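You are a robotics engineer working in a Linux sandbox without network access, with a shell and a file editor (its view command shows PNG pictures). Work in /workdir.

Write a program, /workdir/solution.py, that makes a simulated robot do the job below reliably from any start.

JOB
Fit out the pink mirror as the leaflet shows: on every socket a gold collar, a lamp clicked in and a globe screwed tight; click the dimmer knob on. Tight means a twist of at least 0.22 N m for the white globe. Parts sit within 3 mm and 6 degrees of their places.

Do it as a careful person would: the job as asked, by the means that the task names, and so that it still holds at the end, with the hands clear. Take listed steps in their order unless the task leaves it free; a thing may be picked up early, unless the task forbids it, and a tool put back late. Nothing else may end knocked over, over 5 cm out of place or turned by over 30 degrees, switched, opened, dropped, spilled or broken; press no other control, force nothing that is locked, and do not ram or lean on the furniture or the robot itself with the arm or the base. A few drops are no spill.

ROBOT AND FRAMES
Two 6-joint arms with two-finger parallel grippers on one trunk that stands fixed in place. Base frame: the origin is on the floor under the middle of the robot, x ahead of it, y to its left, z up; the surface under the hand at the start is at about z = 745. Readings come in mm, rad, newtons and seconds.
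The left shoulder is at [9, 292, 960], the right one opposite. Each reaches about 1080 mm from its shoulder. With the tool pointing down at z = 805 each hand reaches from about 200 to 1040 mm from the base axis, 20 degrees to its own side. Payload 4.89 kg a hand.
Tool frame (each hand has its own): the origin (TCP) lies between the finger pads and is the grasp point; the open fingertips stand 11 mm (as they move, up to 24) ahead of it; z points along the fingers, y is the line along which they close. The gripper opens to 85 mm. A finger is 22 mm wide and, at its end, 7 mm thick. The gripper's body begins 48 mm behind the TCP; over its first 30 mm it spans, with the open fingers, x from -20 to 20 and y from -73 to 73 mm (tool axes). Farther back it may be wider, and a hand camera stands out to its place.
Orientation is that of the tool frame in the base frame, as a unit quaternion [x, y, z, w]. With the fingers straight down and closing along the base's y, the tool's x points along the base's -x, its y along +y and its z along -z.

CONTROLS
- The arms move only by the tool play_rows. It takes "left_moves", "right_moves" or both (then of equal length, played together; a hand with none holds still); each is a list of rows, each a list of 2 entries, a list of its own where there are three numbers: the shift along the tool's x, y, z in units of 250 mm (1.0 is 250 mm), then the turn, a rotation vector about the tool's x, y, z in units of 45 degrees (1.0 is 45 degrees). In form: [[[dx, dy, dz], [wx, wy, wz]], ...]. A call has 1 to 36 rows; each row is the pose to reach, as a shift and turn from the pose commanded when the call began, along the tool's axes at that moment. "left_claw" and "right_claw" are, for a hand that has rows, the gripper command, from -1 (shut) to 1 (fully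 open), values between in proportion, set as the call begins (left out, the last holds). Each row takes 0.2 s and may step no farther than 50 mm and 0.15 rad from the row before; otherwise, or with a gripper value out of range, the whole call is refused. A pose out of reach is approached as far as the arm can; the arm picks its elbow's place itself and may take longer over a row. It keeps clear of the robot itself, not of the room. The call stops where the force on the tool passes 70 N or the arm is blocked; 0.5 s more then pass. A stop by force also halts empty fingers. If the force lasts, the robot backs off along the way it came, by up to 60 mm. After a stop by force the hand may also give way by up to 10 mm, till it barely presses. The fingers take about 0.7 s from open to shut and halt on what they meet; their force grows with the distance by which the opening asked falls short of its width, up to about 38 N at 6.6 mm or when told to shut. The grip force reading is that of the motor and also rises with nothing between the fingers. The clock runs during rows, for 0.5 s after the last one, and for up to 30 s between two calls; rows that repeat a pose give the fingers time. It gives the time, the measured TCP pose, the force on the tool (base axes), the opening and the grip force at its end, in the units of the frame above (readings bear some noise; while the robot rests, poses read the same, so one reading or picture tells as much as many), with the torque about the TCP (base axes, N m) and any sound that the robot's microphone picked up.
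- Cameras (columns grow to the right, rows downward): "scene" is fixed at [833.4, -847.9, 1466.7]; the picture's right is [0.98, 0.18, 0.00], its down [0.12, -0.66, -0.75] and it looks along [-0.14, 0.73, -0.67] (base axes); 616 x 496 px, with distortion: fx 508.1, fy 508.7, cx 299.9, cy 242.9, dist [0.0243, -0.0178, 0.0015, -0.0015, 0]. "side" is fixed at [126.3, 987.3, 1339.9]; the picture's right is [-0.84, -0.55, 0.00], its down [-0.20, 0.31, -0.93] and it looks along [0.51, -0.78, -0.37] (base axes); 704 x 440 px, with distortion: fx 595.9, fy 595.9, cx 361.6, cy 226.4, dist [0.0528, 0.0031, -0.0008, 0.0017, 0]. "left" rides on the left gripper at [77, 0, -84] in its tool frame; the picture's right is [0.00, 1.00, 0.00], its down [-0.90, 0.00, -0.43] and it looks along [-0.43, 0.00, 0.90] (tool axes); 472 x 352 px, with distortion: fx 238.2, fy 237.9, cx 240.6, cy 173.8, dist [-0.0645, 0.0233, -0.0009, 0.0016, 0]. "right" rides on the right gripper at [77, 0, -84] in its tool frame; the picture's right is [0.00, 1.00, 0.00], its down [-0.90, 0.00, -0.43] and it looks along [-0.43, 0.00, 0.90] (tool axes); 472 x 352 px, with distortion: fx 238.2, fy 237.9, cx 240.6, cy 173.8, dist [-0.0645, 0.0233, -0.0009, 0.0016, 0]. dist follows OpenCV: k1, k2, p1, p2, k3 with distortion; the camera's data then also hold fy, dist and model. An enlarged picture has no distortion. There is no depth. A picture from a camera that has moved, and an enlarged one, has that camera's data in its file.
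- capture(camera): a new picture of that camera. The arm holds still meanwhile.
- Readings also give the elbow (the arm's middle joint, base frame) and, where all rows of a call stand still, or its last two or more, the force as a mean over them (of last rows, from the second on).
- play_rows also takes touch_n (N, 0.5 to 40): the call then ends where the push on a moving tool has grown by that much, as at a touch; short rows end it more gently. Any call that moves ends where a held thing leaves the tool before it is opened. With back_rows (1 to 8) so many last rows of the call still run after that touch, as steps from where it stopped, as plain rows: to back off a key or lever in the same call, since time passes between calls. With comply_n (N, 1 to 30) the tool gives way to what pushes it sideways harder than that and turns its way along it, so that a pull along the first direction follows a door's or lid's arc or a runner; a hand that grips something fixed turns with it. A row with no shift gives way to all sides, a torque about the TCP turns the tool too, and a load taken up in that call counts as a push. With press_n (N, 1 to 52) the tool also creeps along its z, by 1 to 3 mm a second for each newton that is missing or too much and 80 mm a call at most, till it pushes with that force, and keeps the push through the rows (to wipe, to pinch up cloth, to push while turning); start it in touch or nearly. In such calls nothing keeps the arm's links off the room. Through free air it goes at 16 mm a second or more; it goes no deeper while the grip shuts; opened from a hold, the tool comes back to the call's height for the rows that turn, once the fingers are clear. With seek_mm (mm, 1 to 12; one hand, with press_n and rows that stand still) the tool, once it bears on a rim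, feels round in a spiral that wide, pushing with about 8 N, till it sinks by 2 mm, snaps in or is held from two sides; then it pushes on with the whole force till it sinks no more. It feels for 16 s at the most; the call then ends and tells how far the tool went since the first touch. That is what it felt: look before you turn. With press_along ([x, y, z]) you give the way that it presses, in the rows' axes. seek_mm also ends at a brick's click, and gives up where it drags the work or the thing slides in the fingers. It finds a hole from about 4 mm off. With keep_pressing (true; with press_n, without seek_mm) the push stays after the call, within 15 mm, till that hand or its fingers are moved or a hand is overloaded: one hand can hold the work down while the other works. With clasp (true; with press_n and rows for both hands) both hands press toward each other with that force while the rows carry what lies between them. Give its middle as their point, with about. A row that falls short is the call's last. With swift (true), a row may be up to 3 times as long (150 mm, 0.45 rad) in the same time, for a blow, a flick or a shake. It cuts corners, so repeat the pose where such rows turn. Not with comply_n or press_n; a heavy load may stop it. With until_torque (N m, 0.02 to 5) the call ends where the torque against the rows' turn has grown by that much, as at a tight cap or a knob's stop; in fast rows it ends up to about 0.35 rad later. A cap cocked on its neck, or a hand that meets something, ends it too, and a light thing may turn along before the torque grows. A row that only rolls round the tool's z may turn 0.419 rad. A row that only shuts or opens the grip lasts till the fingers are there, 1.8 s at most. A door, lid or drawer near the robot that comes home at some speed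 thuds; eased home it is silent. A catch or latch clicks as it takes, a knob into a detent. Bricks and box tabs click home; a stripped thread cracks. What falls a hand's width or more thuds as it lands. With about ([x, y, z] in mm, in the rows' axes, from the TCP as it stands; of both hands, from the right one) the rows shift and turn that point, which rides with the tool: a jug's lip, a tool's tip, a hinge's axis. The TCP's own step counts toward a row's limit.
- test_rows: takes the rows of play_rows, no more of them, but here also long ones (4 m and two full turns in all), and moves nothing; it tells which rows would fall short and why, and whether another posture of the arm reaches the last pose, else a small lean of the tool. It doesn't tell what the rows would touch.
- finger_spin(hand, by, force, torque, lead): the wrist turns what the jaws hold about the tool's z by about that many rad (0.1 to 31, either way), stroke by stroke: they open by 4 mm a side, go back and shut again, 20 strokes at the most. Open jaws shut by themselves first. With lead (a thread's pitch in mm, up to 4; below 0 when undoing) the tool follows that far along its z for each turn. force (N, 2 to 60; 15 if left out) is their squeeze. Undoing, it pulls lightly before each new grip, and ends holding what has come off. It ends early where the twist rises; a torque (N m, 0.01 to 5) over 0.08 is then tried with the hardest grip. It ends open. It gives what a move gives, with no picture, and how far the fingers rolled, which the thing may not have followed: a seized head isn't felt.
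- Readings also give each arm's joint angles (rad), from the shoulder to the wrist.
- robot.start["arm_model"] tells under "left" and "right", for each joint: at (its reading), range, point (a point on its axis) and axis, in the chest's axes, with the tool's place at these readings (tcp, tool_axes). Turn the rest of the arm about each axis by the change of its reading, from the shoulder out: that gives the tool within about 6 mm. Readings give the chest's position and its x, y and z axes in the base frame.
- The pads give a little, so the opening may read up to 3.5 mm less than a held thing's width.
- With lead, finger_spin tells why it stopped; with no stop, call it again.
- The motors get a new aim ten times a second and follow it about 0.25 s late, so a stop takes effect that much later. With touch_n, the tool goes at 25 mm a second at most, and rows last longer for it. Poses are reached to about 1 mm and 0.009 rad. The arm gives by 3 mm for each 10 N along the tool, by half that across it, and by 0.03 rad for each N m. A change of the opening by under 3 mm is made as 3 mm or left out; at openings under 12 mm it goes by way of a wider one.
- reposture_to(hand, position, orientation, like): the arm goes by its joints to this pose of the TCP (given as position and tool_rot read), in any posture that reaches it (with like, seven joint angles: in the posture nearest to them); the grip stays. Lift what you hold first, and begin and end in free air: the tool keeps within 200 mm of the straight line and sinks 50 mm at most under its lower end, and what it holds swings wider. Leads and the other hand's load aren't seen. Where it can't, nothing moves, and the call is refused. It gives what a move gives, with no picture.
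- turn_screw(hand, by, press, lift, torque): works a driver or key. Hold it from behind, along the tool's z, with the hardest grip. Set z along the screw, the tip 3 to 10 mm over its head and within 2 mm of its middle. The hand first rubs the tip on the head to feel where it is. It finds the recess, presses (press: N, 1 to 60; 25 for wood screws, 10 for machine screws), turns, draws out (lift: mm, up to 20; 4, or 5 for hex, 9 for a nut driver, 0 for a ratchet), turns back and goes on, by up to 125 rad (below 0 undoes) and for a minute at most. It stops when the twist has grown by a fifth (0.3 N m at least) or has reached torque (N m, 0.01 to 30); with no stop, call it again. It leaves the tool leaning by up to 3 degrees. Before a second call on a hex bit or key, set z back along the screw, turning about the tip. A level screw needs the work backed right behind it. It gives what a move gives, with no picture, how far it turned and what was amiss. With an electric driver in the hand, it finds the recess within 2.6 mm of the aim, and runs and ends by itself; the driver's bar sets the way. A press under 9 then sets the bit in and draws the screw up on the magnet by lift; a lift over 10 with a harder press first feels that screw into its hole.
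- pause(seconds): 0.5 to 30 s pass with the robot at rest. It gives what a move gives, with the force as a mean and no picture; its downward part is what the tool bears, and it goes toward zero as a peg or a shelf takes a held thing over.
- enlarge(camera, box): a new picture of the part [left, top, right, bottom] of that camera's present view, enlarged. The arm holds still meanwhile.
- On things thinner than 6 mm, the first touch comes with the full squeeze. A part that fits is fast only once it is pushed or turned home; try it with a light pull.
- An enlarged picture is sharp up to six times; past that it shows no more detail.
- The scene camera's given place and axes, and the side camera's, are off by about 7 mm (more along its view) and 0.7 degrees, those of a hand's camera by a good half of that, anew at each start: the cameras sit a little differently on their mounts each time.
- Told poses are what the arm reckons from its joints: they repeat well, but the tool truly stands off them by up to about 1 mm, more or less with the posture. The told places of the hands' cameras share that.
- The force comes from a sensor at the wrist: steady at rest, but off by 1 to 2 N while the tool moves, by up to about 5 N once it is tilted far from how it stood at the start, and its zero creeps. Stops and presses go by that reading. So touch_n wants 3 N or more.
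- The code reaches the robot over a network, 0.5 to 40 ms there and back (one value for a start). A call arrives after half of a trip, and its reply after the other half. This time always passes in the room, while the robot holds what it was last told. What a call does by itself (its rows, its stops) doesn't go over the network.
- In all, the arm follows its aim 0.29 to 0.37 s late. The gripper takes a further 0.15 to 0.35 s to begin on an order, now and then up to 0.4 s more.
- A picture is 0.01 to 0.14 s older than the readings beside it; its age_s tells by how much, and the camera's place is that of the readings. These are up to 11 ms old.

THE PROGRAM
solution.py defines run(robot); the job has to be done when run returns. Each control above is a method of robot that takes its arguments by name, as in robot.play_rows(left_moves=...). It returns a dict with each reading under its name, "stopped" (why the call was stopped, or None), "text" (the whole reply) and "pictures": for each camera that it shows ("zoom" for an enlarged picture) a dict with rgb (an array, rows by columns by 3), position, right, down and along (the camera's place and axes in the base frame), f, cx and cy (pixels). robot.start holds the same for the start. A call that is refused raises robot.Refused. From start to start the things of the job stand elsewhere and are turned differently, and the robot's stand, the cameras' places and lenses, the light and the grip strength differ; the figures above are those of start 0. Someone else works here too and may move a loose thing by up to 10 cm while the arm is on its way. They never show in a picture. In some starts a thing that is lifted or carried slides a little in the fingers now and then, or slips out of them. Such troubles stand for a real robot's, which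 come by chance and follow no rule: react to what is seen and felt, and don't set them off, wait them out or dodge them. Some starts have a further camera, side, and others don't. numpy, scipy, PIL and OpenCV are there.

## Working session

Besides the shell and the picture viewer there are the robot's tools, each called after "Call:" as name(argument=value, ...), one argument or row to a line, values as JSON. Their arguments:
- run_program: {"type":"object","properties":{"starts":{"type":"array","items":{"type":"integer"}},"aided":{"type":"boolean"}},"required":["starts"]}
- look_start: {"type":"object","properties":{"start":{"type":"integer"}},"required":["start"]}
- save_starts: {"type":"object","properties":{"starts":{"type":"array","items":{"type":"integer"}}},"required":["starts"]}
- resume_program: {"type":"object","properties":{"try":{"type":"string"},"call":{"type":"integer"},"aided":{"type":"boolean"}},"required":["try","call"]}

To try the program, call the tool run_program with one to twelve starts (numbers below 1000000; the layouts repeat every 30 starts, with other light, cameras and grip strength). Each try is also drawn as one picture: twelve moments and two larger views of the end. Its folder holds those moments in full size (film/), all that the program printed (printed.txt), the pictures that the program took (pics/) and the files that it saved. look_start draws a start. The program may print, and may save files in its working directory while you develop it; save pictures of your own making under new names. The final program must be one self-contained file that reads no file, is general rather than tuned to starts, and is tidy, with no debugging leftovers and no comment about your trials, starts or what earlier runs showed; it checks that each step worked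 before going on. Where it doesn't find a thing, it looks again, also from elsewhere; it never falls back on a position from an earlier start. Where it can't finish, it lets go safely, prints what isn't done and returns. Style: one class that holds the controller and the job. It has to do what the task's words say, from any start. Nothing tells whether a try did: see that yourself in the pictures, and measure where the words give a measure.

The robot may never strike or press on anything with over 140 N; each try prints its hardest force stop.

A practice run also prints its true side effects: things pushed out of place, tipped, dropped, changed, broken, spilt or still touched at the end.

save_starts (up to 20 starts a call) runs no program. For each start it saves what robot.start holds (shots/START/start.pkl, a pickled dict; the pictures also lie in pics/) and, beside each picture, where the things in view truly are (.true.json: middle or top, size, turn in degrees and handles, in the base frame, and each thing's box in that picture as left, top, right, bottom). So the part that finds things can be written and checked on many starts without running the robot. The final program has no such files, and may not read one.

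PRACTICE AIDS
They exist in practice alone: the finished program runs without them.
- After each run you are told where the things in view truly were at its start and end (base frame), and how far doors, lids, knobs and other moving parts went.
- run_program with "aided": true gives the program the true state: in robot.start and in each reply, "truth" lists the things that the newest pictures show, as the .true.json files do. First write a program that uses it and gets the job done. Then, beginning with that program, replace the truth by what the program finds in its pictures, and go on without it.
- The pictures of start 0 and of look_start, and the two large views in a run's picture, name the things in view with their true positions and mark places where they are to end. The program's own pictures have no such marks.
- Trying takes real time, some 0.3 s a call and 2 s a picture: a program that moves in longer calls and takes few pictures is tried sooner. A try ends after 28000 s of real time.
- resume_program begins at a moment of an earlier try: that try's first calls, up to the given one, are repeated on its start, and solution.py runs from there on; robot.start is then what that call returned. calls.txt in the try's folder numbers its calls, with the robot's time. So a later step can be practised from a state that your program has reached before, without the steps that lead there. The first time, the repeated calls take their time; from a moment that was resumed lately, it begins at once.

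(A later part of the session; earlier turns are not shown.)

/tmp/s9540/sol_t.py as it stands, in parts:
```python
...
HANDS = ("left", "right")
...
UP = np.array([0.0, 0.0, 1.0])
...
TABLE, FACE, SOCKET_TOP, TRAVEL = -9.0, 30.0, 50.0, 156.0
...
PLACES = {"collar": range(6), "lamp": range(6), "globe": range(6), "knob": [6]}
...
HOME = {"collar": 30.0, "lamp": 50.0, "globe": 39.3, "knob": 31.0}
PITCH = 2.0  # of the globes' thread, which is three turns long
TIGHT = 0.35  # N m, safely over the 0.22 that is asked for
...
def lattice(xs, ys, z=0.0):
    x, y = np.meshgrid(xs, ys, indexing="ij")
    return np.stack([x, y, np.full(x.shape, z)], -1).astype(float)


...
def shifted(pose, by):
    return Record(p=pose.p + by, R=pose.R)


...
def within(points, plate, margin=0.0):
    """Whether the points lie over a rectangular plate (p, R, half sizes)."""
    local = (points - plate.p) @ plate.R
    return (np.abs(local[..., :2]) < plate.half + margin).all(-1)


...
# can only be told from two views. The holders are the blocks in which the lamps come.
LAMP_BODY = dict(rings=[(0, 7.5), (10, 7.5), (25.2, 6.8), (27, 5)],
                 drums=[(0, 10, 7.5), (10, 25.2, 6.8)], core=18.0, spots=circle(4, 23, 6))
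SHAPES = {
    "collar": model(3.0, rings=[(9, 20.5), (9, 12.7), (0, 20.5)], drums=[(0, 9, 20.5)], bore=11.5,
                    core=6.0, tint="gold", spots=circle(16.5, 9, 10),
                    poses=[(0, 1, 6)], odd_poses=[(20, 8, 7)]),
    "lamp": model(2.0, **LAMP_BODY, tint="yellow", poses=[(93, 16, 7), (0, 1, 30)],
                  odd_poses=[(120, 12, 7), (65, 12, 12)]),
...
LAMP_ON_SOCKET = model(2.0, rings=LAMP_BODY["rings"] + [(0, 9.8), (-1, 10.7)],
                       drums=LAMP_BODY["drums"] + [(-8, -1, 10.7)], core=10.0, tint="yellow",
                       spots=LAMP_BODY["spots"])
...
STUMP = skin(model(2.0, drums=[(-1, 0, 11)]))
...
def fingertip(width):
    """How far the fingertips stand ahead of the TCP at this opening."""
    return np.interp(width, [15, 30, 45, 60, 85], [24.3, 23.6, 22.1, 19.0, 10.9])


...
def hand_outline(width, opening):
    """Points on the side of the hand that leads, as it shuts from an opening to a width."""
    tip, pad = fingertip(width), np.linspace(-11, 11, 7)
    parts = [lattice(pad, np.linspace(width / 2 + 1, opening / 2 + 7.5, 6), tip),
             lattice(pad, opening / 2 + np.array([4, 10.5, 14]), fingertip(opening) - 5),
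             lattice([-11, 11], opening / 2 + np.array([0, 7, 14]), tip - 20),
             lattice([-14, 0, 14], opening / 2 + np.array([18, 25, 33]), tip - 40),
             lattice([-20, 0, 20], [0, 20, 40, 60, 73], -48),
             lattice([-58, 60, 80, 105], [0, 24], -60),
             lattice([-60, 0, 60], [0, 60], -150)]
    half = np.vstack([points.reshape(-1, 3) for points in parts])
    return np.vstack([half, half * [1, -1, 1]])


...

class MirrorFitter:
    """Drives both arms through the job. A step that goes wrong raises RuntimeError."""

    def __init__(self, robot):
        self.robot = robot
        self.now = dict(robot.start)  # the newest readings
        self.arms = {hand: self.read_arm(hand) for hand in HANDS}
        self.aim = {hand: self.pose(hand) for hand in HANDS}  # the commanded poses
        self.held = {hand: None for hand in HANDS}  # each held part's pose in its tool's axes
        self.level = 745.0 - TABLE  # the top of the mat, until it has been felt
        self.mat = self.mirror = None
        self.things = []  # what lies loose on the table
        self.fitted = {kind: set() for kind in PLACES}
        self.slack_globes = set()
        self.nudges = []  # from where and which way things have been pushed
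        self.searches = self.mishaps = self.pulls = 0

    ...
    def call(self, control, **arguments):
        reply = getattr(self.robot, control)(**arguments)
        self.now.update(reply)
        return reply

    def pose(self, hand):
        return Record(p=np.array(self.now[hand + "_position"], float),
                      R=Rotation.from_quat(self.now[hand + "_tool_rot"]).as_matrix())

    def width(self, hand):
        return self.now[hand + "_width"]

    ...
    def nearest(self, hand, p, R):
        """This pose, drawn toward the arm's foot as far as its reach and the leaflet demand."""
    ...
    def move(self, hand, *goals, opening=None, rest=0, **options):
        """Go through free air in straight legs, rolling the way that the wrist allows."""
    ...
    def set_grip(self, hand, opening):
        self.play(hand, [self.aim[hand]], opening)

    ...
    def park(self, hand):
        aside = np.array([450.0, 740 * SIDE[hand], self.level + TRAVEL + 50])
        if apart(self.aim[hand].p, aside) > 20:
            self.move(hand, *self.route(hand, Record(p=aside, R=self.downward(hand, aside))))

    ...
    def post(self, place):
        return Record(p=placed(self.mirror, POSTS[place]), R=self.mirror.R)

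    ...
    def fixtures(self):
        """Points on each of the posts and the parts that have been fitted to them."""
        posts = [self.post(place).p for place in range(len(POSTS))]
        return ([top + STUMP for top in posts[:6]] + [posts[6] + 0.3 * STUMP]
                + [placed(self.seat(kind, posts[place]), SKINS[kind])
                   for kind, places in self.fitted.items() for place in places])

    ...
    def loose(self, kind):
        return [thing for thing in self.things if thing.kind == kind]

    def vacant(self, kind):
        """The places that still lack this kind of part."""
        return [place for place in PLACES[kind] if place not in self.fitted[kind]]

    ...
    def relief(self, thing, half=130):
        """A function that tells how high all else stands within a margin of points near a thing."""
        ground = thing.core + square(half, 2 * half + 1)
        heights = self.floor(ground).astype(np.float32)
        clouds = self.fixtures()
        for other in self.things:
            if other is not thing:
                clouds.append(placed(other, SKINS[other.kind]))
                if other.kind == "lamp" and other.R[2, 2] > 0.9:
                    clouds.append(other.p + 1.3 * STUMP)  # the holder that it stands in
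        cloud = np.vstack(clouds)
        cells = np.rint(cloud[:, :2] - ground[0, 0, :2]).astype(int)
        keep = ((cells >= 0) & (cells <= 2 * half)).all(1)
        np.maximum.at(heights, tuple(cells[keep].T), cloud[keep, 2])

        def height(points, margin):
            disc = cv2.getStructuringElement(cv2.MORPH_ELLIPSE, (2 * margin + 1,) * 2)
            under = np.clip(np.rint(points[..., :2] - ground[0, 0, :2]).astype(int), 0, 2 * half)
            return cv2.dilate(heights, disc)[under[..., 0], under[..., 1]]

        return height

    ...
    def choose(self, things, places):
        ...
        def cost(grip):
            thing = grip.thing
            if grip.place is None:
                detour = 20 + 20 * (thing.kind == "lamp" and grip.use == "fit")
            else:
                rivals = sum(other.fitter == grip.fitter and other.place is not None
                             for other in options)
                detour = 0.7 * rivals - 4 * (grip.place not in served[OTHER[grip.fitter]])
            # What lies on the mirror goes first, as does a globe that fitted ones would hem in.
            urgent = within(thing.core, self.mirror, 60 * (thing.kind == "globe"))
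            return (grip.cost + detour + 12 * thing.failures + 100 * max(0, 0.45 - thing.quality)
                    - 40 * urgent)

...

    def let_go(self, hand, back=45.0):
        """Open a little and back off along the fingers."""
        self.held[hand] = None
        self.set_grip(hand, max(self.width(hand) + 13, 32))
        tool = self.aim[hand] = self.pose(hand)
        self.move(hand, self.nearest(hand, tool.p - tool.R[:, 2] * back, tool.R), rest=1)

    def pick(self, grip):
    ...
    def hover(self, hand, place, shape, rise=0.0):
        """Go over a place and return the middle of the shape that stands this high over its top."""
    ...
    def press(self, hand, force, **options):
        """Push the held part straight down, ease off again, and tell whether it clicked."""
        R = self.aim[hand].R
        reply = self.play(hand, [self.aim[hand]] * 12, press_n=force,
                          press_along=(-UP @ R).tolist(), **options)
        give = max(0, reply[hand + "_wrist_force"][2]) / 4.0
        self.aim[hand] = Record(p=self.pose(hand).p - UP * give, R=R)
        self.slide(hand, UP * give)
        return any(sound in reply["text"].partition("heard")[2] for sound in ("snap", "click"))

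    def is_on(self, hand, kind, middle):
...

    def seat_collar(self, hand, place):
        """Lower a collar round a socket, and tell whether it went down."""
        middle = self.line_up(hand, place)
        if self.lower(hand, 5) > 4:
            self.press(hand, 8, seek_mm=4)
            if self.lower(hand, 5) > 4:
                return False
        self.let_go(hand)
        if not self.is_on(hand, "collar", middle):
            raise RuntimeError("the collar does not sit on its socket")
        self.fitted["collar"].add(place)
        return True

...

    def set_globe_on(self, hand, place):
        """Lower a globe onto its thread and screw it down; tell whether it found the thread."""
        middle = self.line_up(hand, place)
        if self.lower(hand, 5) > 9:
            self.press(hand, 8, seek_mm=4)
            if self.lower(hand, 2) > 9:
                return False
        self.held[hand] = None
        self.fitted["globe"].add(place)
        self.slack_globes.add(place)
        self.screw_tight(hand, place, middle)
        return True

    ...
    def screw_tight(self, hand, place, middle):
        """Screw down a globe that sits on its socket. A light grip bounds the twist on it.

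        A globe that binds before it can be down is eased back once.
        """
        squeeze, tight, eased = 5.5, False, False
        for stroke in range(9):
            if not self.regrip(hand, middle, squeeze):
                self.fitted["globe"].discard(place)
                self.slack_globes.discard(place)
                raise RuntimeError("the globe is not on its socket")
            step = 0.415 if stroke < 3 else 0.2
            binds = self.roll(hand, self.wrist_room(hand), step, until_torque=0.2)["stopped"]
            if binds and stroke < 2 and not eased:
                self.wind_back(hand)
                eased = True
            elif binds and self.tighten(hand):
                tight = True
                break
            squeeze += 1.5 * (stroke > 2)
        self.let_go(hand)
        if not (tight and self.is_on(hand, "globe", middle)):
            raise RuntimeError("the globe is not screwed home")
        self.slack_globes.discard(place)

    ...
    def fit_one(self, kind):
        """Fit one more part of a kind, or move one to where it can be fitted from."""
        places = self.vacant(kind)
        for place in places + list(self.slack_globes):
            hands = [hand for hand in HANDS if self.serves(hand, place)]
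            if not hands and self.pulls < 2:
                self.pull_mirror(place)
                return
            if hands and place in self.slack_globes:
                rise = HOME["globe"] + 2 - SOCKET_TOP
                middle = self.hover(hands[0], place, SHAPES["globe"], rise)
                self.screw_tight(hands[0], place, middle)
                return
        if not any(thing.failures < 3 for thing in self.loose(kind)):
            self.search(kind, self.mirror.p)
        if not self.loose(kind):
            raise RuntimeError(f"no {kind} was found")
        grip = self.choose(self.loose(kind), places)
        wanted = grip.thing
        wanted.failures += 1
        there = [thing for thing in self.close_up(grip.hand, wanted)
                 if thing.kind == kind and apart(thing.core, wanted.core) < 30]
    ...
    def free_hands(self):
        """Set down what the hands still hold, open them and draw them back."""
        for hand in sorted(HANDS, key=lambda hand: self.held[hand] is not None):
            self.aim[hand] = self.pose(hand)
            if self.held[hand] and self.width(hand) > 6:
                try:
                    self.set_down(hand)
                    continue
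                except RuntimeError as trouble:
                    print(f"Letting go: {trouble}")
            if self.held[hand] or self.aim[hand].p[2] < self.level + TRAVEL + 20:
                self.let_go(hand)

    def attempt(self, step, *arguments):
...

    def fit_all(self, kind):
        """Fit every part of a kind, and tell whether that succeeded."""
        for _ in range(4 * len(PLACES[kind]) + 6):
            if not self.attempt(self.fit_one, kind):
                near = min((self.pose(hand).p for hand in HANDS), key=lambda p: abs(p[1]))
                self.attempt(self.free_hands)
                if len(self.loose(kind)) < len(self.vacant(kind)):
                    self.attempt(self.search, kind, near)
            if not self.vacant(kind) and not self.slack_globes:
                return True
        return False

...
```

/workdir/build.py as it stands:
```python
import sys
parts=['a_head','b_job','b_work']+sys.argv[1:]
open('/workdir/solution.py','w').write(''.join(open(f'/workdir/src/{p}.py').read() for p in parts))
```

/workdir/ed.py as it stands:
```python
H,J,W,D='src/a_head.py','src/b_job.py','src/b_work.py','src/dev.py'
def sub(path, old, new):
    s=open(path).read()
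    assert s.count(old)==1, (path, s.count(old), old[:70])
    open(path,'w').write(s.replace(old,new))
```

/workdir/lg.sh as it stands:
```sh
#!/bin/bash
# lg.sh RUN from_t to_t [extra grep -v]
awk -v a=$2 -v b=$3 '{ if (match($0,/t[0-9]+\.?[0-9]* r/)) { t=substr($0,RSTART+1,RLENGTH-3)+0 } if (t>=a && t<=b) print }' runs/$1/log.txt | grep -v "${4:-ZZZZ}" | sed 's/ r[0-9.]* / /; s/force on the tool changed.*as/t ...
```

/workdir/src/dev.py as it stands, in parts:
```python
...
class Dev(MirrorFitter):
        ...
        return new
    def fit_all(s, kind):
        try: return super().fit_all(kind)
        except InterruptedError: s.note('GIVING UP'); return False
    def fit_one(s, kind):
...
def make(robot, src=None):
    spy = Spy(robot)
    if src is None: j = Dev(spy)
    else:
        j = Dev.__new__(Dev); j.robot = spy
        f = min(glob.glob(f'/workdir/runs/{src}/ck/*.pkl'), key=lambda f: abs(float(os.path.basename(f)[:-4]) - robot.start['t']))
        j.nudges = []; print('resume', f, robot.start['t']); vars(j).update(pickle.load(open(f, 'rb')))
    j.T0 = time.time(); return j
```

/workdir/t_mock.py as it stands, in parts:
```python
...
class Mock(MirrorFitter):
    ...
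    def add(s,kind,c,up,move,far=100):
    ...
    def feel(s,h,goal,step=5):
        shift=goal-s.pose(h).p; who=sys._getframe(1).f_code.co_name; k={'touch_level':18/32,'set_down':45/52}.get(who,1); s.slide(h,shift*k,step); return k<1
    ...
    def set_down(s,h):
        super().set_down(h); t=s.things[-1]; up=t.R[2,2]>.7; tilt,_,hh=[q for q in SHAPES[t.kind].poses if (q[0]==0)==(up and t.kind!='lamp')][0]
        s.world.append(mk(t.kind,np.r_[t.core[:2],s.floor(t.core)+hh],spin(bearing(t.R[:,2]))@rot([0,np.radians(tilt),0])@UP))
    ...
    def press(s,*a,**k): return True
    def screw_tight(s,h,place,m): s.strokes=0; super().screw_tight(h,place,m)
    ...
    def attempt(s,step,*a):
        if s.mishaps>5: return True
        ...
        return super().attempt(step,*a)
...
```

View /workdir/v/a.png

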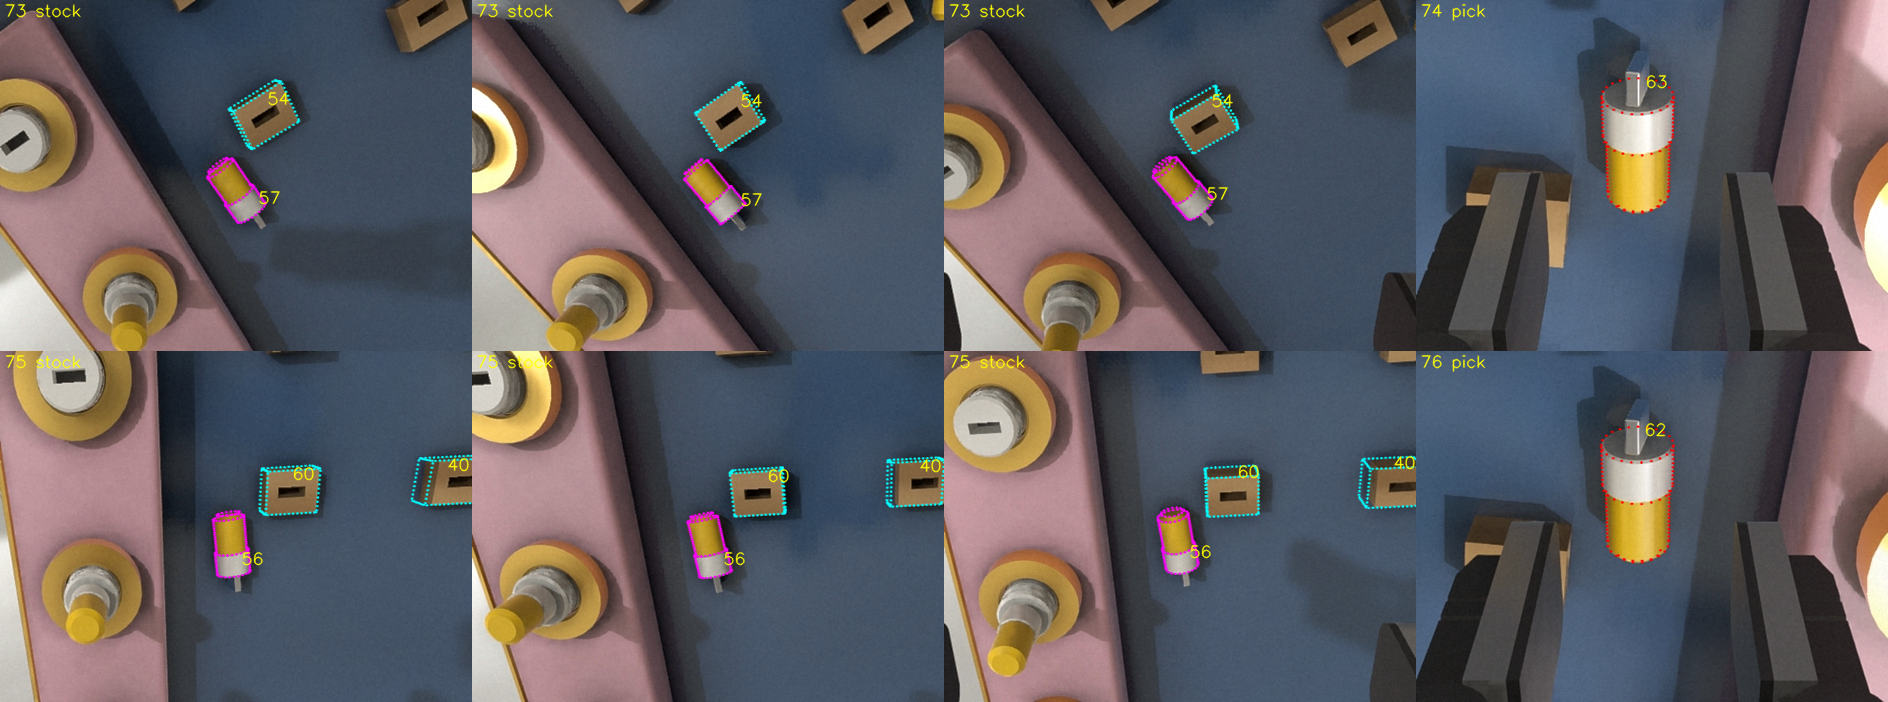

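```bash
cd /workdir && cp -r src src_bak_038 && python3 - <<'E'
from ed import *
sub(H,'''    """Points on the side of the hand that leads, as it shuts from an opening to a width."""
    tip, pad = fingertip(width), np.linspace(-11, 11, 7)
''','''    """Points on the side of the hand that leads, as it shuts from an opening to a width.

    They lie too close together for a standing lamp to pass between them.
    """
    tip, pad, link = fingertip(width), np.linspace(-11, 11, 7), np.linspace(-14, 14, 4)
''')
sub(H,'''             lattice([-14, 0, 14], opening / 2 + np.array([18, 25, 33]), tip - 40),
             lattice([-20, 0, 20], [0, 20, 40, 60, 73], -48),
             lattice([-58, 60, 80, 105], [0, 24], -60),
''','''             lattice(link, opening / 2 + np.array([18, 25, 33]), tip - 40),
             lattice(link, [opening / 2 + 41], -32),
             lattice(np.linspace(-20, 20, 5), np.linspace(5, 73, 8), -48),
             lattice(np.r_[-58:-27:10, 55:106:10], [5, 14, 24], -60),
''')
sub(J,'''        self.slack_globes = set()
''','''        self.unsure = {kind: set() for kind in PLACES}  # fitted, but not known to be fast
''')
sub(J,'''        self.now.update(reply)
        return reply
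''','''        self.now.update(reply)
        if heard(reply, "pop"):
            self.unsure["lamp"] |= self.fitted["lamp"] - self.fitted["globe"]
        return reply
''')
sub(J,'''class MirrorFitter:
''','''def heard(reply, *sounds):
    return any(sound in reply["text"].partition("heard")[2] for sound in sounds)


class MirrorFitter:
''')
sub(W,'''        clouds = self.fixtures()
''','''        # A light knock pops a fitted lamp out, so those are given a wide berth.
        clouds = self.fixtures() + [self.post(place).p + STUMP + UP * (LAMP_HEIGHT + 3)
                                    for place in self.fitted["lamp"]]
''')
sub(H,'''PITCH = 2.0 ''','''LAMP_HEIGHT = 27.0
PITCH = 2.0 ''')
sub(H,"(25.2, 6.8), (27, 5)],","(25.2, 6.8), (LAMP_HEIGHT, 5)],")
sub(W,'''    def let_go(self, hand, back=45.0):
        """Open a little and back off along the fingers."""
        self.held[hand] = None
        self.set_grip(hand, max(self.width(hand) + 13, 32))
        tool = self.aim[hand] = self.pose(hand)
        self.move(hand, self.nearest(hand, tool.p - tool.R[:, 2] * back, tool.R), rest=1)
''','''    def back_off(self, hand, back=45.0):
        tool = self.aim[hand] = self.pose(hand)
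        self.move(hand, self.nearest(hand, tool.p - tool.R[:, 2] * back, tool.R), rest=1)

    def let_go(self, hand, back=45.0):
        """Open a little and back off along the fingers."""
        self.held[hand] = None
        self.set_grip(hand, max(self.width(hand) + 13, 32))
        self.back_off(hand, back)
''')
sub(W,'''        return any(sound in reply["text"].partition("heard")[2] for sound in ("snap", "click"))
''','''        return heard(reply, "snap", "click")
''')
sub(W,'''    def set_globe_on(self, hand, place):
''','''    def press_lamp(self, hand, place):
        """Press a lamp that may have popped out with the shut fingers, if it still stands."""
        try:
            middle = self.hover(hand, place, LAMP_ON_SOCKET)
        except RuntimeError:
            self.forget("lamp", place)
            raise
        top = Record(p=middle + UP * (LAMP_HEIGHT + fingertip(0)), R=self.aim[hand].R)
        self.move(hand, shifted(top, UP * 15), opening=0, rest=4)
        if not self.feel(hand, top.p - UP * 6, 3):
            raise RuntimeError("the lamp was not felt where it was seen")
        self.press(hand, 25)
        self.back_off(hand)
        self.unsure["lamp"].discard(place)

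    def set_globe_on(self, hand, place):
''')
sub(W,'''        self.held[hand] = None
        self.fitted["globe"].add(place)
        self.slack_globes.add(place)
''','''        if place in self.unsure["lamp"]:
            raise RuntimeError("the lamp under the globe may have popped out")
        self.held[hand] = None
        self.fitted["globe"].add(place)
        self.unsure["globe"].add(place)
''')
sub(W,'''                self.fitted["globe"].discard(place)
                self.slack_globes.discard(place)
''','''                self.forget("globe", place)
''')
sub(W,'''        self.slack_globes.discard(place)

''','''        self.unsure["globe"].discard(place)

    def retighten(self, hand, place):
        middle = self.hover(hand, place, SHAPES["globe"], HOME["globe"] + 2 - SOCKET_TOP)
        self.screw_tight(hand, place, middle)

''')
sub(W,'''    def seat_collar(self, hand, place):
''','''    def forget(self, kind, place):
        """Count a place as vacant again."""
        self.fitted[kind].discard(place)
        self.unsure[kind].discard(place)

    def seat_collar(self, hand, place):
''')
sub(W,'''        """Fit one more part of a kind, or move one to where it can be fitted from."""
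        places = self.vacant(kind)
        for place in places + list(self.slack_globes):
''','''        """Make fast or fit one more part of a kind, or move one to where it can be fitted from."""
        places = self.vacant(kind)
        for place in places + list(self.unsure[kind]):
''')
sub(W,'''            if hands and place in self.slack_globes:
                rise = HOME["globe"] + 2 - SOCKET_TOP
                middle = self.hover(hands[0], place, SHAPES["globe"], rise)
                self.screw_tight(hands[0], place, middle)
                return
''','''            if hands and place in self.unsure[kind]:
                (self.press_lamp if kind == "lamp" else self.retighten)(hands[0], place)
                return
''')
sub(W,'''        """Set down what the hands still hold, open them and draw them back."""
        for hand in sorted(HANDS, key=lambda hand: self.held[hand] is not None):
            self.aim[hand] = self.pose(hand)
            if self.held[hand] and self.width(hand) > 6:
                try:
                    self.set_down(hand)
                    continue
                except RuntimeError as trouble:
                    print(f"Letting go: {trouble}")
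            if self.held[hand] or self.aim[hand].p[2] < self.level + TRAVEL + 20:
                self.let_go(hand)
''','''        """Set down or release what the hands still hold, and draw them back."""
        for hand in sorted(HANDS, key=lambda hand: self.held[hand] is not None):
            self.aim[hand] = self.pose(hand)
            if self.width(hand) < 6:
                self.held[hand] = None
            if self.held[hand]:
                try:
                    self.set_down(hand)
                except RuntimeError as trouble:
                    print(f"Letting go: {trouble}")
                    self.let_go(hand)
            elif self.width(hand) > 6 and self.now[hand + "_gripper_force"] > 3:
                self.let_go(hand)
            elif self.aim[hand].p[2] < self.level + TRAVEL + 20:
                self.back_off(hand)
''')
s=open(W).read()
a=s.index('    def fit_all(self, kind):')
s=s[:a]+'''    def unfinished(self):
        """The kinds of part that are not all fitted and fast, in the leaflet's order."""
        return [kind for kind in PLACES if self.vacant(kind) or self.unsure[kind]]

    def fit_all(self):
        """Work through the leaflet until all is done or one kind has taken too many steps."""
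        steps_left = {kind: 4 * len(places) + 10 for kind, places in PLACES.items()}
        while self.unfinished() and steps_left[self.unfinished()[0]]:
            kind = self.unfinished()[0]
            steps_left[kind] -= 1
            if not self.attempt(self.fit_one, kind):
                near = min((self.pose(hand).p for hand in HANDS), key=lambda p: abs(p[1]))
                self.attempt(self.free_hands)
                if len(self.loose(kind)) < len(self.vacant(kind)):
                    self.attempt(self.search, kind, near)

    def work(self):
        """Do the whole job, draw both hands clear and tell how it went."""
        for _ in range(3):
            if self.attempt(self.prepare):
                self.fit_all()
                break
            self.attempt(self.free_hands)
        for hand in HANDS:
            self.attempt(self.park, hand)
        for kind in self.unfinished():
            print(f"Not done: {len(self.vacant(kind))} {kind}(s) still to fit, "
                  f"{len(self.unsure[kind])} not known to be fast.")
        if not self.unfinished():
            print("The mirror is fitted out.")
'''
open(W,'w').write(s)
sub(W,'''            # What lies on the mirror goes first, as does a globe that fitted ones would hem in.
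            urgent = within(thing.core, self.mirror, 60 * (thing.kind == "globe"))
''','''            # What lies on the mirror goes first, as does a part that fitted ones would hem in.
            urgent = within(thing.core, self.mirror, 60 * (thing.kind in ("lamp", "globe")))
''')
sub(D,'''    def fit_all(s, kind):
        try: return super().fit_all(kind)
''','''    def fit_all(s):
        try: return super().fit_all()
''')
sub(D,"j.nudges = []; print(","j.nudges = []; j.unsure = {k: set() for k in PLACES}; print(")
E
grep -n slack_globes src/*.py t_*.py; grep -n 'fit_all' t_*.py src/d_*.py; cat t_mock.py; cat src/d_x.py
```

```text
src/d_a.py:15:    j = make(robot); j.__class__ = Exp; j.work(); print(j.fitted, j.slack_globes, j.now['t'], time.time() - j.T0)
"""t_mock.py first last [move]: kinematic dry run of the whole job (no physics, no vision)"""
from t_det import *
import sol_t, t_park, collections, copy, io, contextlib
KIND={'gold collar':'collar','yellow lamp capsule':'lamp','white globe':'globe'}
def mk(kind,core,axis):
    R=frame(axis,[.3,.8,.1]); return Record(kind=kind,core=np.array(core,float),R=R,p=np.array(core,float)-R[:,2]*SHAPES[kind].core,quality=.6,failures=0)
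sol_t.closure=lambda *a:1
def ffit(shape,views,p,R,*a): return Record(p=np.reshape(p,(-1,3)).mean(0),R=np.reshape(R,(-1,3,3))[0],quality=.7)
class Mock(MirrorFitter):
    def __init__(s,i,seed,move):
        st=pickle.load(open(f'shots/{i%30}/start.pkl','rb')); super().__init__(Record(start=st,Refused=KeyError)); s.rng=rng=np.random.default_rng(seed); s.rows=0; s.bad=collections.Counter(); s.gap=(999,); s.count=collections.Counter()
        pic=st['pictures']['scene']; s.find_mat([develop(place_camera(pic,np.zeros(6)),table_colour(pic))]); t_park.j=s; s.matok=abs(s.mat.half[0]-162)<8 and abs(s.mat.half[1]-385)<25
        T=truth(i%30); m=[t for t in T if 'mirror' in t['name']][0]
        s.mirror=Record(p=np.r_[m['centre'][:2],s.level],R=spin(np.radians(m['yaw']+90)),half=np.array([112.5,145]))
        s.world=[]
        s.mat=Record(p=s.mat.p if i%30 in(2,7,9) else s.mirror.p+[20,0,0],R=np.eye(3),half=np.array([162.,380]))
        for x in (-113,-51):
            for y in (199,271,343): s.world.append(mk('holder',placed(s.mat,np.array([x,y,10.])),UP)); s.world[-1].R=s.mat.R
        for t in T:
            if t['name'] in KIND: s.add(KIND[t['name']],np.array(t['centre']),t['tilt']<30,move)
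        for kind,n,c in (('lamp',6,(-80,260)),('globe',6,(60,-330)),('knob',1,(-110,-320))):
            while sum(t.kind==kind for t in s.world)<n: s.add(kind,placed(s.mat,np.r_[c,0.]),kind=='knob',1,130)
    def add(s,kind,c,up,move,far=100):
        for k in range(300):
            d=heading(s.rng.uniform(0,7))*(far*np.sqrt(s.rng.uniform())*(s.rng.uniform()<move or k>0)); p=c+d; fl=s.floor(p)
            if kind=='lamp' and up and (k or d.any()): up=False
            tilt,_,h=[q for q in SHAPES[kind].poses if (q[0]==0)==up or kind=='collar'][0]
            t=mk(kind,np.r_[p[:2],fl+h],spin(s.rng.uniform(0,7))@rot([0,np.radians(tilt),0])@UP); body=placed(t,SKINS[kind][::9])
            s.things=[o for o in s.world if not(up and kind=='lamp' and o.kind=='holder')]
            if (s.relief(t)(body,1)<=body[:,2]+1.5).all() and not s.in_leaflet(body,2).any() and not within(p,s.mirror): break
        s.things=[]; s.world.append(t)
    def call(s,control,**a):
        h='left' if 'left_moves' in a else 'right'; o=OTHER[h]; rows=a[h+'_moves']; assert len(rows)<=36; last=s.aim[h]; q6=s.now[h+'_joint angles'][6]
        who=[]; fr=sys._getframe(1)
        while fr.f_code.co_name not in('fit_one','work'):
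            if fr.f_code.co_name not in('play','move','slide','travel','attempt'): who.append(fr.f_code.co_name)
            fr=fr.f_back
        full=' '.join(who); who='<'.join(who[:2]); oc=t_park.caps(o,s.pose(o).p,s.pose(o).R); s.rows+=len(rows)+2.5
        if h+'_claw' in a: s.now[h+'_width']=max((a[h+'_claw']+1)*42.5,s.stop_at if a[h+'_claw']<0.1 and who.startswith(('set_grip<close_on','set_grip<regrip')) else 0)
        for n,(d,w) in enumerate(rows):
            P=compose(s.aim[h],Record(p=np.array(d)*250,R=rot(np.array(w)*np.pi/4))); st=relative(last,P); w=rotvec(st.R)
            if np.linalg.norm(st.p)>50 or np.linalg.norm(w)>(0.419 if np.linalg.norm(w[:2])<1e-6 else 0.15): s.bad['step '+who]+=1
            q=s.joints(h,P.p,P.R)
            if q is None: s.bad[('reach-end ' if n==len(rows)-1 else 'reach ')+who]+=1
            else:
                if abs(q[6]-q6)>2: s.bad['wrap '+who]+=1
                q6=q[6]; s.now[h+'_joint angles']=q
                if oc is not None and (n%3==0 or n==len(rows)-1) and not any(k in full for k in('hand_over','show','park hover')):
                    s.gap=min(s.gap,(round(t_park.gap(t_park.caps(h,P.p,P.R),oc)),who,h,tuple(P.p.round().astype(int).tolist())))
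            pts=placed(P,hand_outline(round(s.width(h)),round(s.width(h))))
            if s.in_leaflet(pts[pts[:,2]<s.level+270],2).any(): s.bad['leaflet '+who]+=1; os.environ.get('V') and print('leaf',who,n,len(rows),relative(s.mat,P).p,P.R[:,0].round(1),P.R[:,2].round(1),((pts[s.in_leaflet(pts,2)]-P.p)@P.R)[:1],file=sys.stderr)
            if s.held[h]: pts=np.vstack([pts,placed(compose(P,s.held[h]),SKINS[s.held[h].kind][::30])])
            if pts[:,2].min()<s.level+95 and not any(k in who for k in('lower','press','roll','regrip','let_go','touch','pull','nudge','set_down')):
                keep=s.things; s.things=[t for t in s.world if t is not s.target]; hh=s.relief(Record(core=P.p))(pts,0); s.things=keep
                if (hh>pts[:,2]+.5).any(): s.bad['hit '+who]+=1
            last=P
        s.now[h+'_position']=last.p; s.now[h+'_tool_rot']=Rotation.from_matrix(last.R).as_quat()
        return {'stopped':None,'text':'heard: snap',h+'_wrist_force':[0,0,0],h+'_torque':[0,0,0]}
    stop_at=0; target=None
    def look(s,*a): s.count['pics']+=1; return None
    def find_mat(s,v):
        if v[0] is not None and s.mat is None: super().find_mat(v)
    def find_mirror(s,v): pass
    def adjust_camera(s,*a): pass
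    def prepare(s):
        for h in HANDS: s.move(h,Record(p=np.array([430,230*SIDE[h],s.level+330]),R=frame([np.sin(.26),0,-np.cos(.26)],[-1,0,0])),opening=85)
        for h in HANDS: s.calibrate(h)
        for h,c in s.patches(): s.scan(h,c)
    def feel(s,h,goal,step=5):
        shift=goal-s.pose(h).p; who=sys._getframe(1).f_code.co_name; k={'touch_level':18/32,'set_down':45/52}.get(who,1); s.slide(h,shift*k,step); return k<1
    def take_stock(s,views,centre,half):
        seen=[copy.copy(t) for t in s.world if apart(t.core,centre)<half*.8]; w=[t for t in s.world if apart(t.core,centre)<half*.8]
        for t,r in zip(seen,w): t.real=r; t.failures=max([o.failures for o in s.things if apart(o.core,t.core)<5]+[0])
        s.things=seen+[o for o in s.things if apart(o.core,centre)>half*.8]; return seen
    def close_on(s,h,kind,pose,width): s.stop_at=width; r=super().close_on(h,kind,pose,width); s.stop_at=44; return r
    def pick(s,g):
        s.target=g.thing.real; s.count[g.thing.kind[0]+'-'+(g.use if g.place is not None else 'shift')]+=1
        if g.cost>CLASH: s.bad['clash %s %s'%(g.thing.kind,g.thing.core.round())]+=1
        super().pick(g); s.world=[t for t in s.world if t is not g.thing.real]
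    def nudge(s,h,t):
        r=super().nudge(h,t); s.count['nudge']+=r; t.real.p,t.real.core=t.p,t.core; return r
    def set_down(s,h):
        super().set_down(h); t=s.things[-1]; up=t.R[2,2]>.7; tilt,_,hh=[q for q in SHAPES[t.kind].poses if (q[0]==0)==(up and t.kind!='lamp')][0]
        s.world.append(mk(t.kind,np.r_[t.core[:2],s.floor(t.core)+hh],spin(bearing(t.R[:,2]))@rot([0,np.radians(tilt),0])@UP))
    def gauge(s,*a): return None
    def has_slid(s,*a): return False
    def find_blade(s,h,v): s.held[h].R=s.held[h].R@spin(s.rng.uniform(0,7)); return s.rng.uniform()<.5
    def lower(s,h,step): s.feel(h,s.pose(h).p-UP*(s.short_of_home(h)-5*(s.held[h].kind=='globe')),step); return 0
    def press(s,*a,**k): return True
    def screw_tight(s,h,place,m): s.strokes=0; super().screw_tight(h,place,m)
    def roll(s,h,by,step,rest=0,**o):
        r=super().roll(h,by,step,rest); s.strokes+='until_torque' in o; r['stopped']=s.strokes>3 and 'until_torque' in o; return r
    def tighten(s,h): return True
    def pull_mirror(s,far):
        s.count['pull']+=1; s.pulling=-s.outward(nearer_hand(s.post(far).p),s.post(far).p)*20; super().pull_mirror(far)
    def relocate_mirror(s,h): s.mirror.p=s.mirror.p+s.pulling; s.pulling=0; super().relocate_mirror(h)
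    pulling=0
    def attempt(s,step,*a):
        if s.mishaps>5: return True
        if s.mishaps==5 and step==s.fit_one: print('left',[(t.kind,(t.core-s.mat.p).round(),t.core.round()) for t in s.world if t.kind==a[0]])
        return super().attempt(step,*a)
if __name__=='__main__':
    a,b=map(int,sys.argv[1:3]); move=float(sys.argv[3]) if len(sys.argv)>3 else 0
    for i in range(a,b):
        t0=time.time(); j=Mock(i,i,move); sol_t.fit=ffit; out=io.StringIO()
        with contextlib.redirect_stdout(out): j.work()
        print(i,'t%.0f'%(j.rows*.2),'gap',j.gap if j.gap[0]<60 else j.gap[0],{k:v for k,v in j.count.items() if 'shift' in k or k in('nudge','pull')},dict(j.bad),{k:v for k,v in collections.Counter(out.getvalue().splitlines()).items() if 'fitted out' not in k},flush=True)
def run(robot):
    j = make(robot, '025_start133'); j.save = lambda: None
    for at in ([633, -123], [720, -130], [783, -232]):
        t = min(j.loose('globe'), key=lambda t: apart(t.core, at))
        for _ in range(2):
            t = min([o for o in j.close_up('right', t) if o.kind == 'globe'], key=lambda o: apart(o.core, t.core))
            print(t.core, t.R[:, 2], end=' ')
            print(j.nudge('right', t), j.nudges[-1][1], j.now['right_position'])
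        t = min([o for o in j.close_up('right', t) if o.kind == 'globe'], key=lambda o: apart(o.core, t.core)); print(t.core, t.R[:, 2])
```

```bash
cd /workdir && (python3 t_mock.py 0 15 > /tmp/m1.txt 2>&1 &  python3 t_mock.py 15 30 > /tmp/m2.txt 2>&1; wait) ; cat /tmp/m1.txt /tmp/m2.txt | cut -c1-220; sed -n 326,330p runs/038_start44/calls.txt | cut -c1-120
cat > src/d_x.py <<'E'
def run(robot):
    j = make(robot, '038_start44'); j.unsure['lamp'] |= j.fitted['lamp']
    while j.unfinished()[0] == 'lamp' and j.mishaps < 5:
        if not j.attempt(j.fit_one, 'lamp'): j.attempt(j.free_hands)
    for h in HANDS: j.park(h)
E
python3 build.py dev d_x
```

```text
0 t971 gap 219 {'c-shift': 1, 'l-shift': 2} {} {}
1 t1075 gap 94 {'l-shift': 5, 'g-shift': 1} {} {}
2 t1069 gap 209 {'pull': 1, 'c-shift': 2, 'l-shift': 1, 'g-shift': 2} {} {}
3 t960 gap 121 {'l-shift': 2, 'nudge': 1} {} {}
4 t998 gap 117 {'l-shift': 2} {'leaflet pick<pick': 4, 'leaflet feel<pick': 10, 'leaflet set_grip<close_on': 1} {}
5 t918 gap 129 {} {} {}
6 t907 gap 269 {} {} {}
7 t948 gap 290 {'l-shift': 1} {} {}
8 t963 gap 135 {'l-shift': 2, 'nudge': 1} {} {}
9 t990 gap 159 {'c-shift': 1, 'l-shift': 2} {} {}
10 t935 gap 176 {'l-shift': 1} {} {}
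11 t965 gap 82 {'l-shift': 2, 'g-shift': 1} {} {}
12 t1002 gap 106 {'l-shift': 2} {} {}
13 t1016 gap 108 {'l-shift': 3} {} {}
14 t1042 gap 101 {'l-shift': 4} {} {}
15 t988 gap 172 {'l-shift': 2} {} {}
16 t990 gap 179 {'l-shift': 3, 'nudge': 0} {'clash lamp [907. 238. 752.]': 1, 'leaflet feel<pick': 8, 'leaflet set_grip<close_on': 1} {}
17 t1004 gap 117 {'l-shift': 2, 'g-shift': 1} {} {}
18 t946 gap 124 {} {} {}
19 t998 gap 145 {'l-shift': 3} {} {}
20 t988 gap 161 {'l-shift': 2} {} {}
21 t985 gap 95 {'l-shift': 4} {} {}
22 t945 gap 192 {'l-shift': 1} {} {}
23 t1008 gap 153 {'l-shift': 3, 'nudge': 1} {} {}
24 t993 gap 209 {'c-shift': 1, 'l-shift': 3} {} {}
25 t993 gap 153 {'l-shift': 2} {} {}
26 t933 gap 173 {} {} {}
27 t995 gap 156 {'l-shift': 1, 'g-shift': 1} {} {}
28 t953 gap 167 {} {} {}
29 t944 gap 167 {'l-shift': 2} {} {}
326 509.8 s play_rows
327 511.1 s play_rows
328 512.1 s play_rows
329 518.0 s play_rows
330 518.0 s enlarge
```

Call:
resume_program(
  try="038_start44",
  call=328,
  aided=true,
)

```text
start 44: the program ran to its end; ended at 727 s after 133 calls; force stops 0; side effects: none; picture: runs/039_start44/film.png
truly, at the start (base frame, mm): pink vanity mirror middle [605.0, -90.0, 779.0], turned -90.0 degrees; gold collar middle [741.0, 190.0, 758.0], turned -54.0 degrees; gold collar middle [786.0, 285.0, 756.0], turned 61.0 degrees; gold collar middle [745.0, 121.0, 758.0], turned 29.0 degrees; gold collar middle [628.0, 268.0, 758.0], turned 155.0 degrees; gold collar middle [656.0, 183.0, 758.0], turned -90.0 degrees; gold collar middle [656.0, 111.0, 758.0], turned -90.0 degrees; yellow lamp capsule middle [601.0, 86.0, 761.0], turned 108.0 degrees; white globe middle [696.0, -279.0, 775.0], turned -119.0 degrees; yellow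 lamp capsule middle [585.0, 148.0, 761.0], turned 22.0 degrees; white globe middle [668.0, -357.0, 775.0], turned -156.0 degrees; yellow lamp capsule middle [577.0, 217.0, 761.0], turned 43.0 degrees; white globe middle [756.0, -430.0, 775.0], turned 72.0 degrees; yellow lamp capsule middle [458.0, 327.0, 753.0], turned -54.0 degrees; white globe middle [625.0, -290.0, 781.0], turned -90.0 degrees; yellow lamp capsule middle [434.0, 87.0, 752.0], turned 2.0 degrees
truly, at the end (base frame, mm): pink vanity mirror middle [606.0, -91.0, 779.0], turned -90.0 degrees; gold collar middle [685.0, 24.0, 788.0], turned -64.0 degrees; gold collar middle [528.0, -206.0, 788.0], turned -9.0 degrees; gold collar middle [684.0, -206.0, 788.0], turned 14.0 degrees; gold collar middle [528.0, 24.0, 788.0], turned 126.0 degrees; gold collar middle [605.0, -206.0, 788.0], turned -114.0 degrees; gold collar middle [606.0, 24.0, 788.0], turned -96.0 degrees; yellow lamp capsule middle [528.0, 24.0, 814.0], turned 90.0 degrees; white globe middle [697.0, -279.0, 775.0], turned -119.0 degrees; yellow lamp capsule middle [684.0, -206.0, 814.0], turned -91.0 degrees; white globe middle [668.0, -357.0, 775.0], turned -157.0 degrees; yellow lamp capsule middle [528.0, -206.0, 814.0], turned -89.0 degrees; white globe middle [756.0, -430.0, 775.0], turned 72.0 degrees; yellow lamp capsule middle [606.0, 24.0, 814.0], turned -92.0 degrees; white globe middle [625.0, -290.0, 781.0], turned -90.0 degrees; yellow lamp capsule middle [684.0, 24.0, 814.0], turned 89.0 degrees
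resume /workdir/runs/038_start44/ck/512.1.pkl 512.1
Mishap: the lamp is not where it was
Mishap: the lamp is no longer there
```

```bash
cd /workdir && W=190 ./lg.sh 039_start44 500 640 'park<|look_down' | head -70
```

```text
@t512 fit_one lamp vacant [4 5] known 2 ck 512.1
 #1 t517.4 travel<hover l n23 p[665.4 55.5 910.4] F[-0.5 -0.6 -0.5] T0.02 w41.2/0 q0.31 
 #2 t520.3 travel<hover l n11 p[689.7 41.7 910.9] F[-0.2 0.0 -0.6] T0.0 w41.2/0 q1.59 
 FIT1 hover LAMP_ON_SOCKET q0.57 d[-0.4 -0.5 0. ] tilt0.0
 #4 t522.1 press_lamp l n5 claw=-1.0 p[682.4 22.2 870.7] F[-0.6 0.2 -0.2] T0.03 w0.0/20 q1.62 
 #5 t524.3 feel<press_lamp l n8 touch_n=5 p[682.7 23.2 854.8] F[-0.5 -0.6 0.8] T0.0 w0.0/28 q1.62 row 8 (left) touch w 
 #6 t527.4 press<press_lamp l n12 press_n=25 p[683.1 23.0 854.6] F[-5.9 2.6 24.2] T0.02 w0.0/28 q1.62 
 #7 t528.3 press<press_lamp l n1 p[683.0 23.1 854.7] F[-0.3 -1.7 11.5] T0.01 w0.0/28 q1.62 
 #8 t529.4 back_off<press_lamp l n2 p[682.7 23.6 893.2] F[0.0 -0.8 -1.0] T0.0 w0.0/20 q1.62 
@t529 fit_one lamp vacant [4 5] known 2 ck 529.4
 #9 t531.7 travel<hover l n8 p[693.1 -188.7 910.0] F[0.0 -0.1 -0.6] T0.01 w0.0/20 q1.62 
 FIT2 hover LAMP_ON_SOCKET q0.58 d[ 0.5 -0.3 0. ] tilt0.0
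 #11 t533.4 press_lamp l n5 claw=-1.0 p[682.7 -205.2 870.2] F[-0.1 0.2 -0.1] T0.01 w0.0/20 q1.65 
 #12 t535.8 feel<press_lamp l n8 touch_n=5 p[682.6 -206.5 854.7] F[-0.5 0.1 0.3] T0.0 w0.0/20 q1.65 row 8 (left) touch w 
 #13 t538.9 press<press_lamp l n12 press_n=25 p[682.8 -206.9 854.5] F[-4.6 4.2 23.7] T0.02 w0.0/28 q1.65 
 #14 t539.7 press<press_lamp l n1 p[682.9 -206.9 854.6] F[-3.1 2.5 15.3] T0.01 w0.0/28 q1.65 
 #15 t540.8 back_off<press_lamp l n2 p[682.9 -206.6 891.3] F[0.0 -0.4 -0.6] T0.01 w0.0/20 q1.65 
@t541 fit_one lamp vacant [4 5] known 2 ck 540.8
 #16 t543.3 travel<hover l n9 p[612.8 43.2 909.9] F[-0.1 -0.5 -0.3] T0.0 w0.0/20 q1.57 
 FIT3 hover LAMP_ON_SOCKET q0.54 d[-0.2 -0.1 0. ] tilt0.0
 #18 t545.0 press_lamp l n5 claw=-1.0 p[604.4 24.2 870.7] F[-0.1 -0.1 -0.7] T0.02 w0.0/20 q1.60 
 #19 t547.2 feel<press_lamp l n8 touch_n=5 p[605.4 24.0 856.2] F[-0.4 -0.8 0.5] T0.05 w0.0/28 q1.60 row 8 (left) touch w 
 #20 t550.2 press<press_lamp l n12 press_n=25 p[605.5 23.8 854.6] F[-3.3 2.1 24.8] T0.05 w0.0/28 q1.60 ['heard: snap']
 #21 t551.1 press<press_lamp l n1 p[605.3 23.9 854.7] F[-0.9 0.9 12.0] T0.05 w0.0/28 q1.60 
 #22 t552.2 back_off<press_lamp l n2 p[604.9 24.1 893.7] F[0.0 -0.6 -0.9] T0.0 w0.0/19 q1.60 
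@t552 fit_one lamp vacant [4 5] known 2 ck 552.2
 #23 t554.5 travel<hover l n8 p[616.3 -189.3 909.4] F[0.2 0.4 -0.6] T0.0 w0.0/20 q1.62 
 FIT4 hover LAMP_ON_SOCKET q0.56 d[ 0.5 -0.4 -0. ] tilt0.0
 #25 t556.2 press_lamp l n5 claw=-1.0 p[606.3 -206.1 870.1] F[-0.2 -0.5 -0.5] T0.03 w0.0/20 q1.64 
 #26 t558.4 feel<press_lamp l n8 touch_n=5 p[605.3 -206.0 854.9] F[-0.4 -0.2 0.4] T0.03 w0.0/20 q1.65 row 8 (left) touch w 
 #27 t561.5 press<press_lamp l n12 press_n=25 p[605.5 -206.3 854.7] F[-5.2 4.8 25.8] T0.03 w0.0/28 q1.65 
 #28 t562.4 press<press_lamp l n1 p[605.4 -206.2 854.8] F[-0.7 1.7 14.4] T0.03 w0.0/28 q1.65 
 #29 t563.4 back_off<press_lamp l n2 p[604.4 -206.1 891.9] F[0.0 -0.2 -0.8] T-0.01 w0.0/20 q1.65 
@t563 fit_one lamp vacant [4 5] known 2 ck 563.4
 #30 t566.5 travel<look_down l n11 claw=1.0 p[616.3 38.5 916.7] F[-0.5 -0.6 -0.5] T0.02 w84.8/0 q0.34 
 #32 t568.1 travel<look_down l n4 claw=1.0 p[621.6 128.8 916.4] F[-0.5 -0.6 -0.5] T0.0 w84.8/0 q0.20 
 #34 t569.6 travel<look_down l n4 claw=1.0 p[549.4 87.7 916.9] F[-0.6 -0.5 -0.4] T0.0 w84.8/0 q0.30 
 STOCK5 h[574 110 764] 0 q0.65; l[592 85 761] 93 q0.58; h[574 179 764] 0 q0.40
@t570 pick lamp [591.5 85. 760.6] tilt 93 left pass cost 5.9 lean 12 open 28 place 4
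 #36 t575.9 travel<pick l n24 claw=-0.34 p[614.8 88.6 830.5] F[-0.3 -0.2 0.1] T0.01 w28.0/0 q-2.58 
 FIT6 pick lamp q0.68 d[0.6 0.2 0. ] tilt0.1
 #38 t578.6 feel<pick l n10 touch_n=5 p[613.9 87.6 780.8] F[-0.3 -0.2 -0.8] T0.02 w28.0/0 q-2.58 
 #39 t580.1 set_grip<close_on l n1 claw=-1.0 p[613.8 87.7 780.8] F[-0.2 0.0 -0.9] T0.03 w14.8/38 q-2.58 
 #40 t581.0 pick<pick l n1 p[614.2 87.9 825.9] F[0.1 -0.9 -1.1] T-0.04 w14.8/38 q-2.58 
@t581 held left [ 0.2 0. 19.6] axis [-54.5 -9.9 14.6] blade 2
 #41 t584.6 travel<hand_over l n15 p[430.6 15.9 901.9] F[1.0 0.6 -0.3] T-0.08 w14.8/38 q-1.07 
 #42 t588.7 hand_over r n17 claw=-0.29 p[428.5 -73.2 944.2] F[-2.4 -3.3 2.1] T-0.26 w29.7/0 q0.09 
 FIT7 gauge lamp q0.70 d[-0.5 0.1 -1.2] tilt10.0
 #45 t592.3 settle<hand_over r n4 touch_n=8 p[435.9 -29.6 910.9] F[-1.6 -3.2 2.6] T-0.23 w29.7/0 q0.03 
 #46 t593.4 settle<hand_over r n2 p[437.1 -28.8 912.0] F[-1.6 -3.0 1.6] T-0.24 w29.7/0 q0.03 
 #47 t594.9 set_grip<close_on r n1 claw=-1.0 p[437.1 -28.8 912.2] F[-1.9 -2.3 2.3] T-0.25 w13.7/37 q0.03 
 #48 t596.4 set_grip<hand_over l n1 claw=-0.18 p[430.7 16.6 901.6] F[0.6 0.5 -0.1] T-0.05 w34.4/0 q-1.08 
 #49 t598.3 hand_over l n3 claw=1.0 p[430.7 39.6 920.2] F[0.7 -0.1 -0.5] T-0.07 w85.1/0 q-1.16 
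 FIT8 gauge lamp q0.56 d[ 0.4 -0.7 -0.4] tilt1.9
 FIT9 find_blade BLADED_LAMP q0.57 d[0.1 0.2 0.3] tilt2.0
@t598 held right [-0.2 -1.6 37.3] axis [ 1. -1.6 -57.3] blade -97
@t598 install right 4 ck 598.3
 #52 t602.5 park<travel l n16 p[453.6 740.5 963.9] F[0.1 -0.7 -0.4] T-0.01 w85.1/0 q-0.27 
 #53 t605.0 travel<hover r n9 p[546.4 22.0 908.8] F[0.5 -0.8 -0.2] T0.0 w13.7/38 q0.65 
 FIT10 hover SOCKET q0.67 d[ 1. -0.6 0. ] tilt0.0
 FIT11 has_slid lamp q0.46 d[-0.8 0.6 -0. ] tilt1.2
@t605 held right [ 0.7 -1. 37.4] axis [ 1.2 -0.4 -57.3] blade -97
 #56 t606.8 settle<line_up r n5 p[528.7 24.4 851.3] F[0.9 -1.1 -0.3] T0.01 w13.7/38 q0.67 
 #57 t607.9 settle<line_up r n2 p[530.0 25.2 851.2] F[1.1 -1.5 0.7] T-0.01 w13.7/38 q0.68 
@t608 middle [528.1 23.6 803.6] off [ 0.5 -0.3 0. ]
 short 10.3
 #58 t609.2 feel<lower r n7 touch_n=5 p[530.1 24.9 850.5] F[1.2 -1.2 0.6] T-0.01 w13.7/38 q0.68 row 4 (right) touch 
 short 9.6
 #59 t612.2 press<click_in r n12 press_n=30 seek_mm=4 p[529.0 24.5 842.1] F[1.2 -0.7 0.8] T-0.03 w13.7/38 q0.68 row 12 (right hand): it sank and bears again or is held from tw ['the right to
 #60 t613.1 press<click_in r n1 p[529.0 24.4 842.1] F[0.6 -0.4 0.5] T-0.03 w13.7/38 q0.68 
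```

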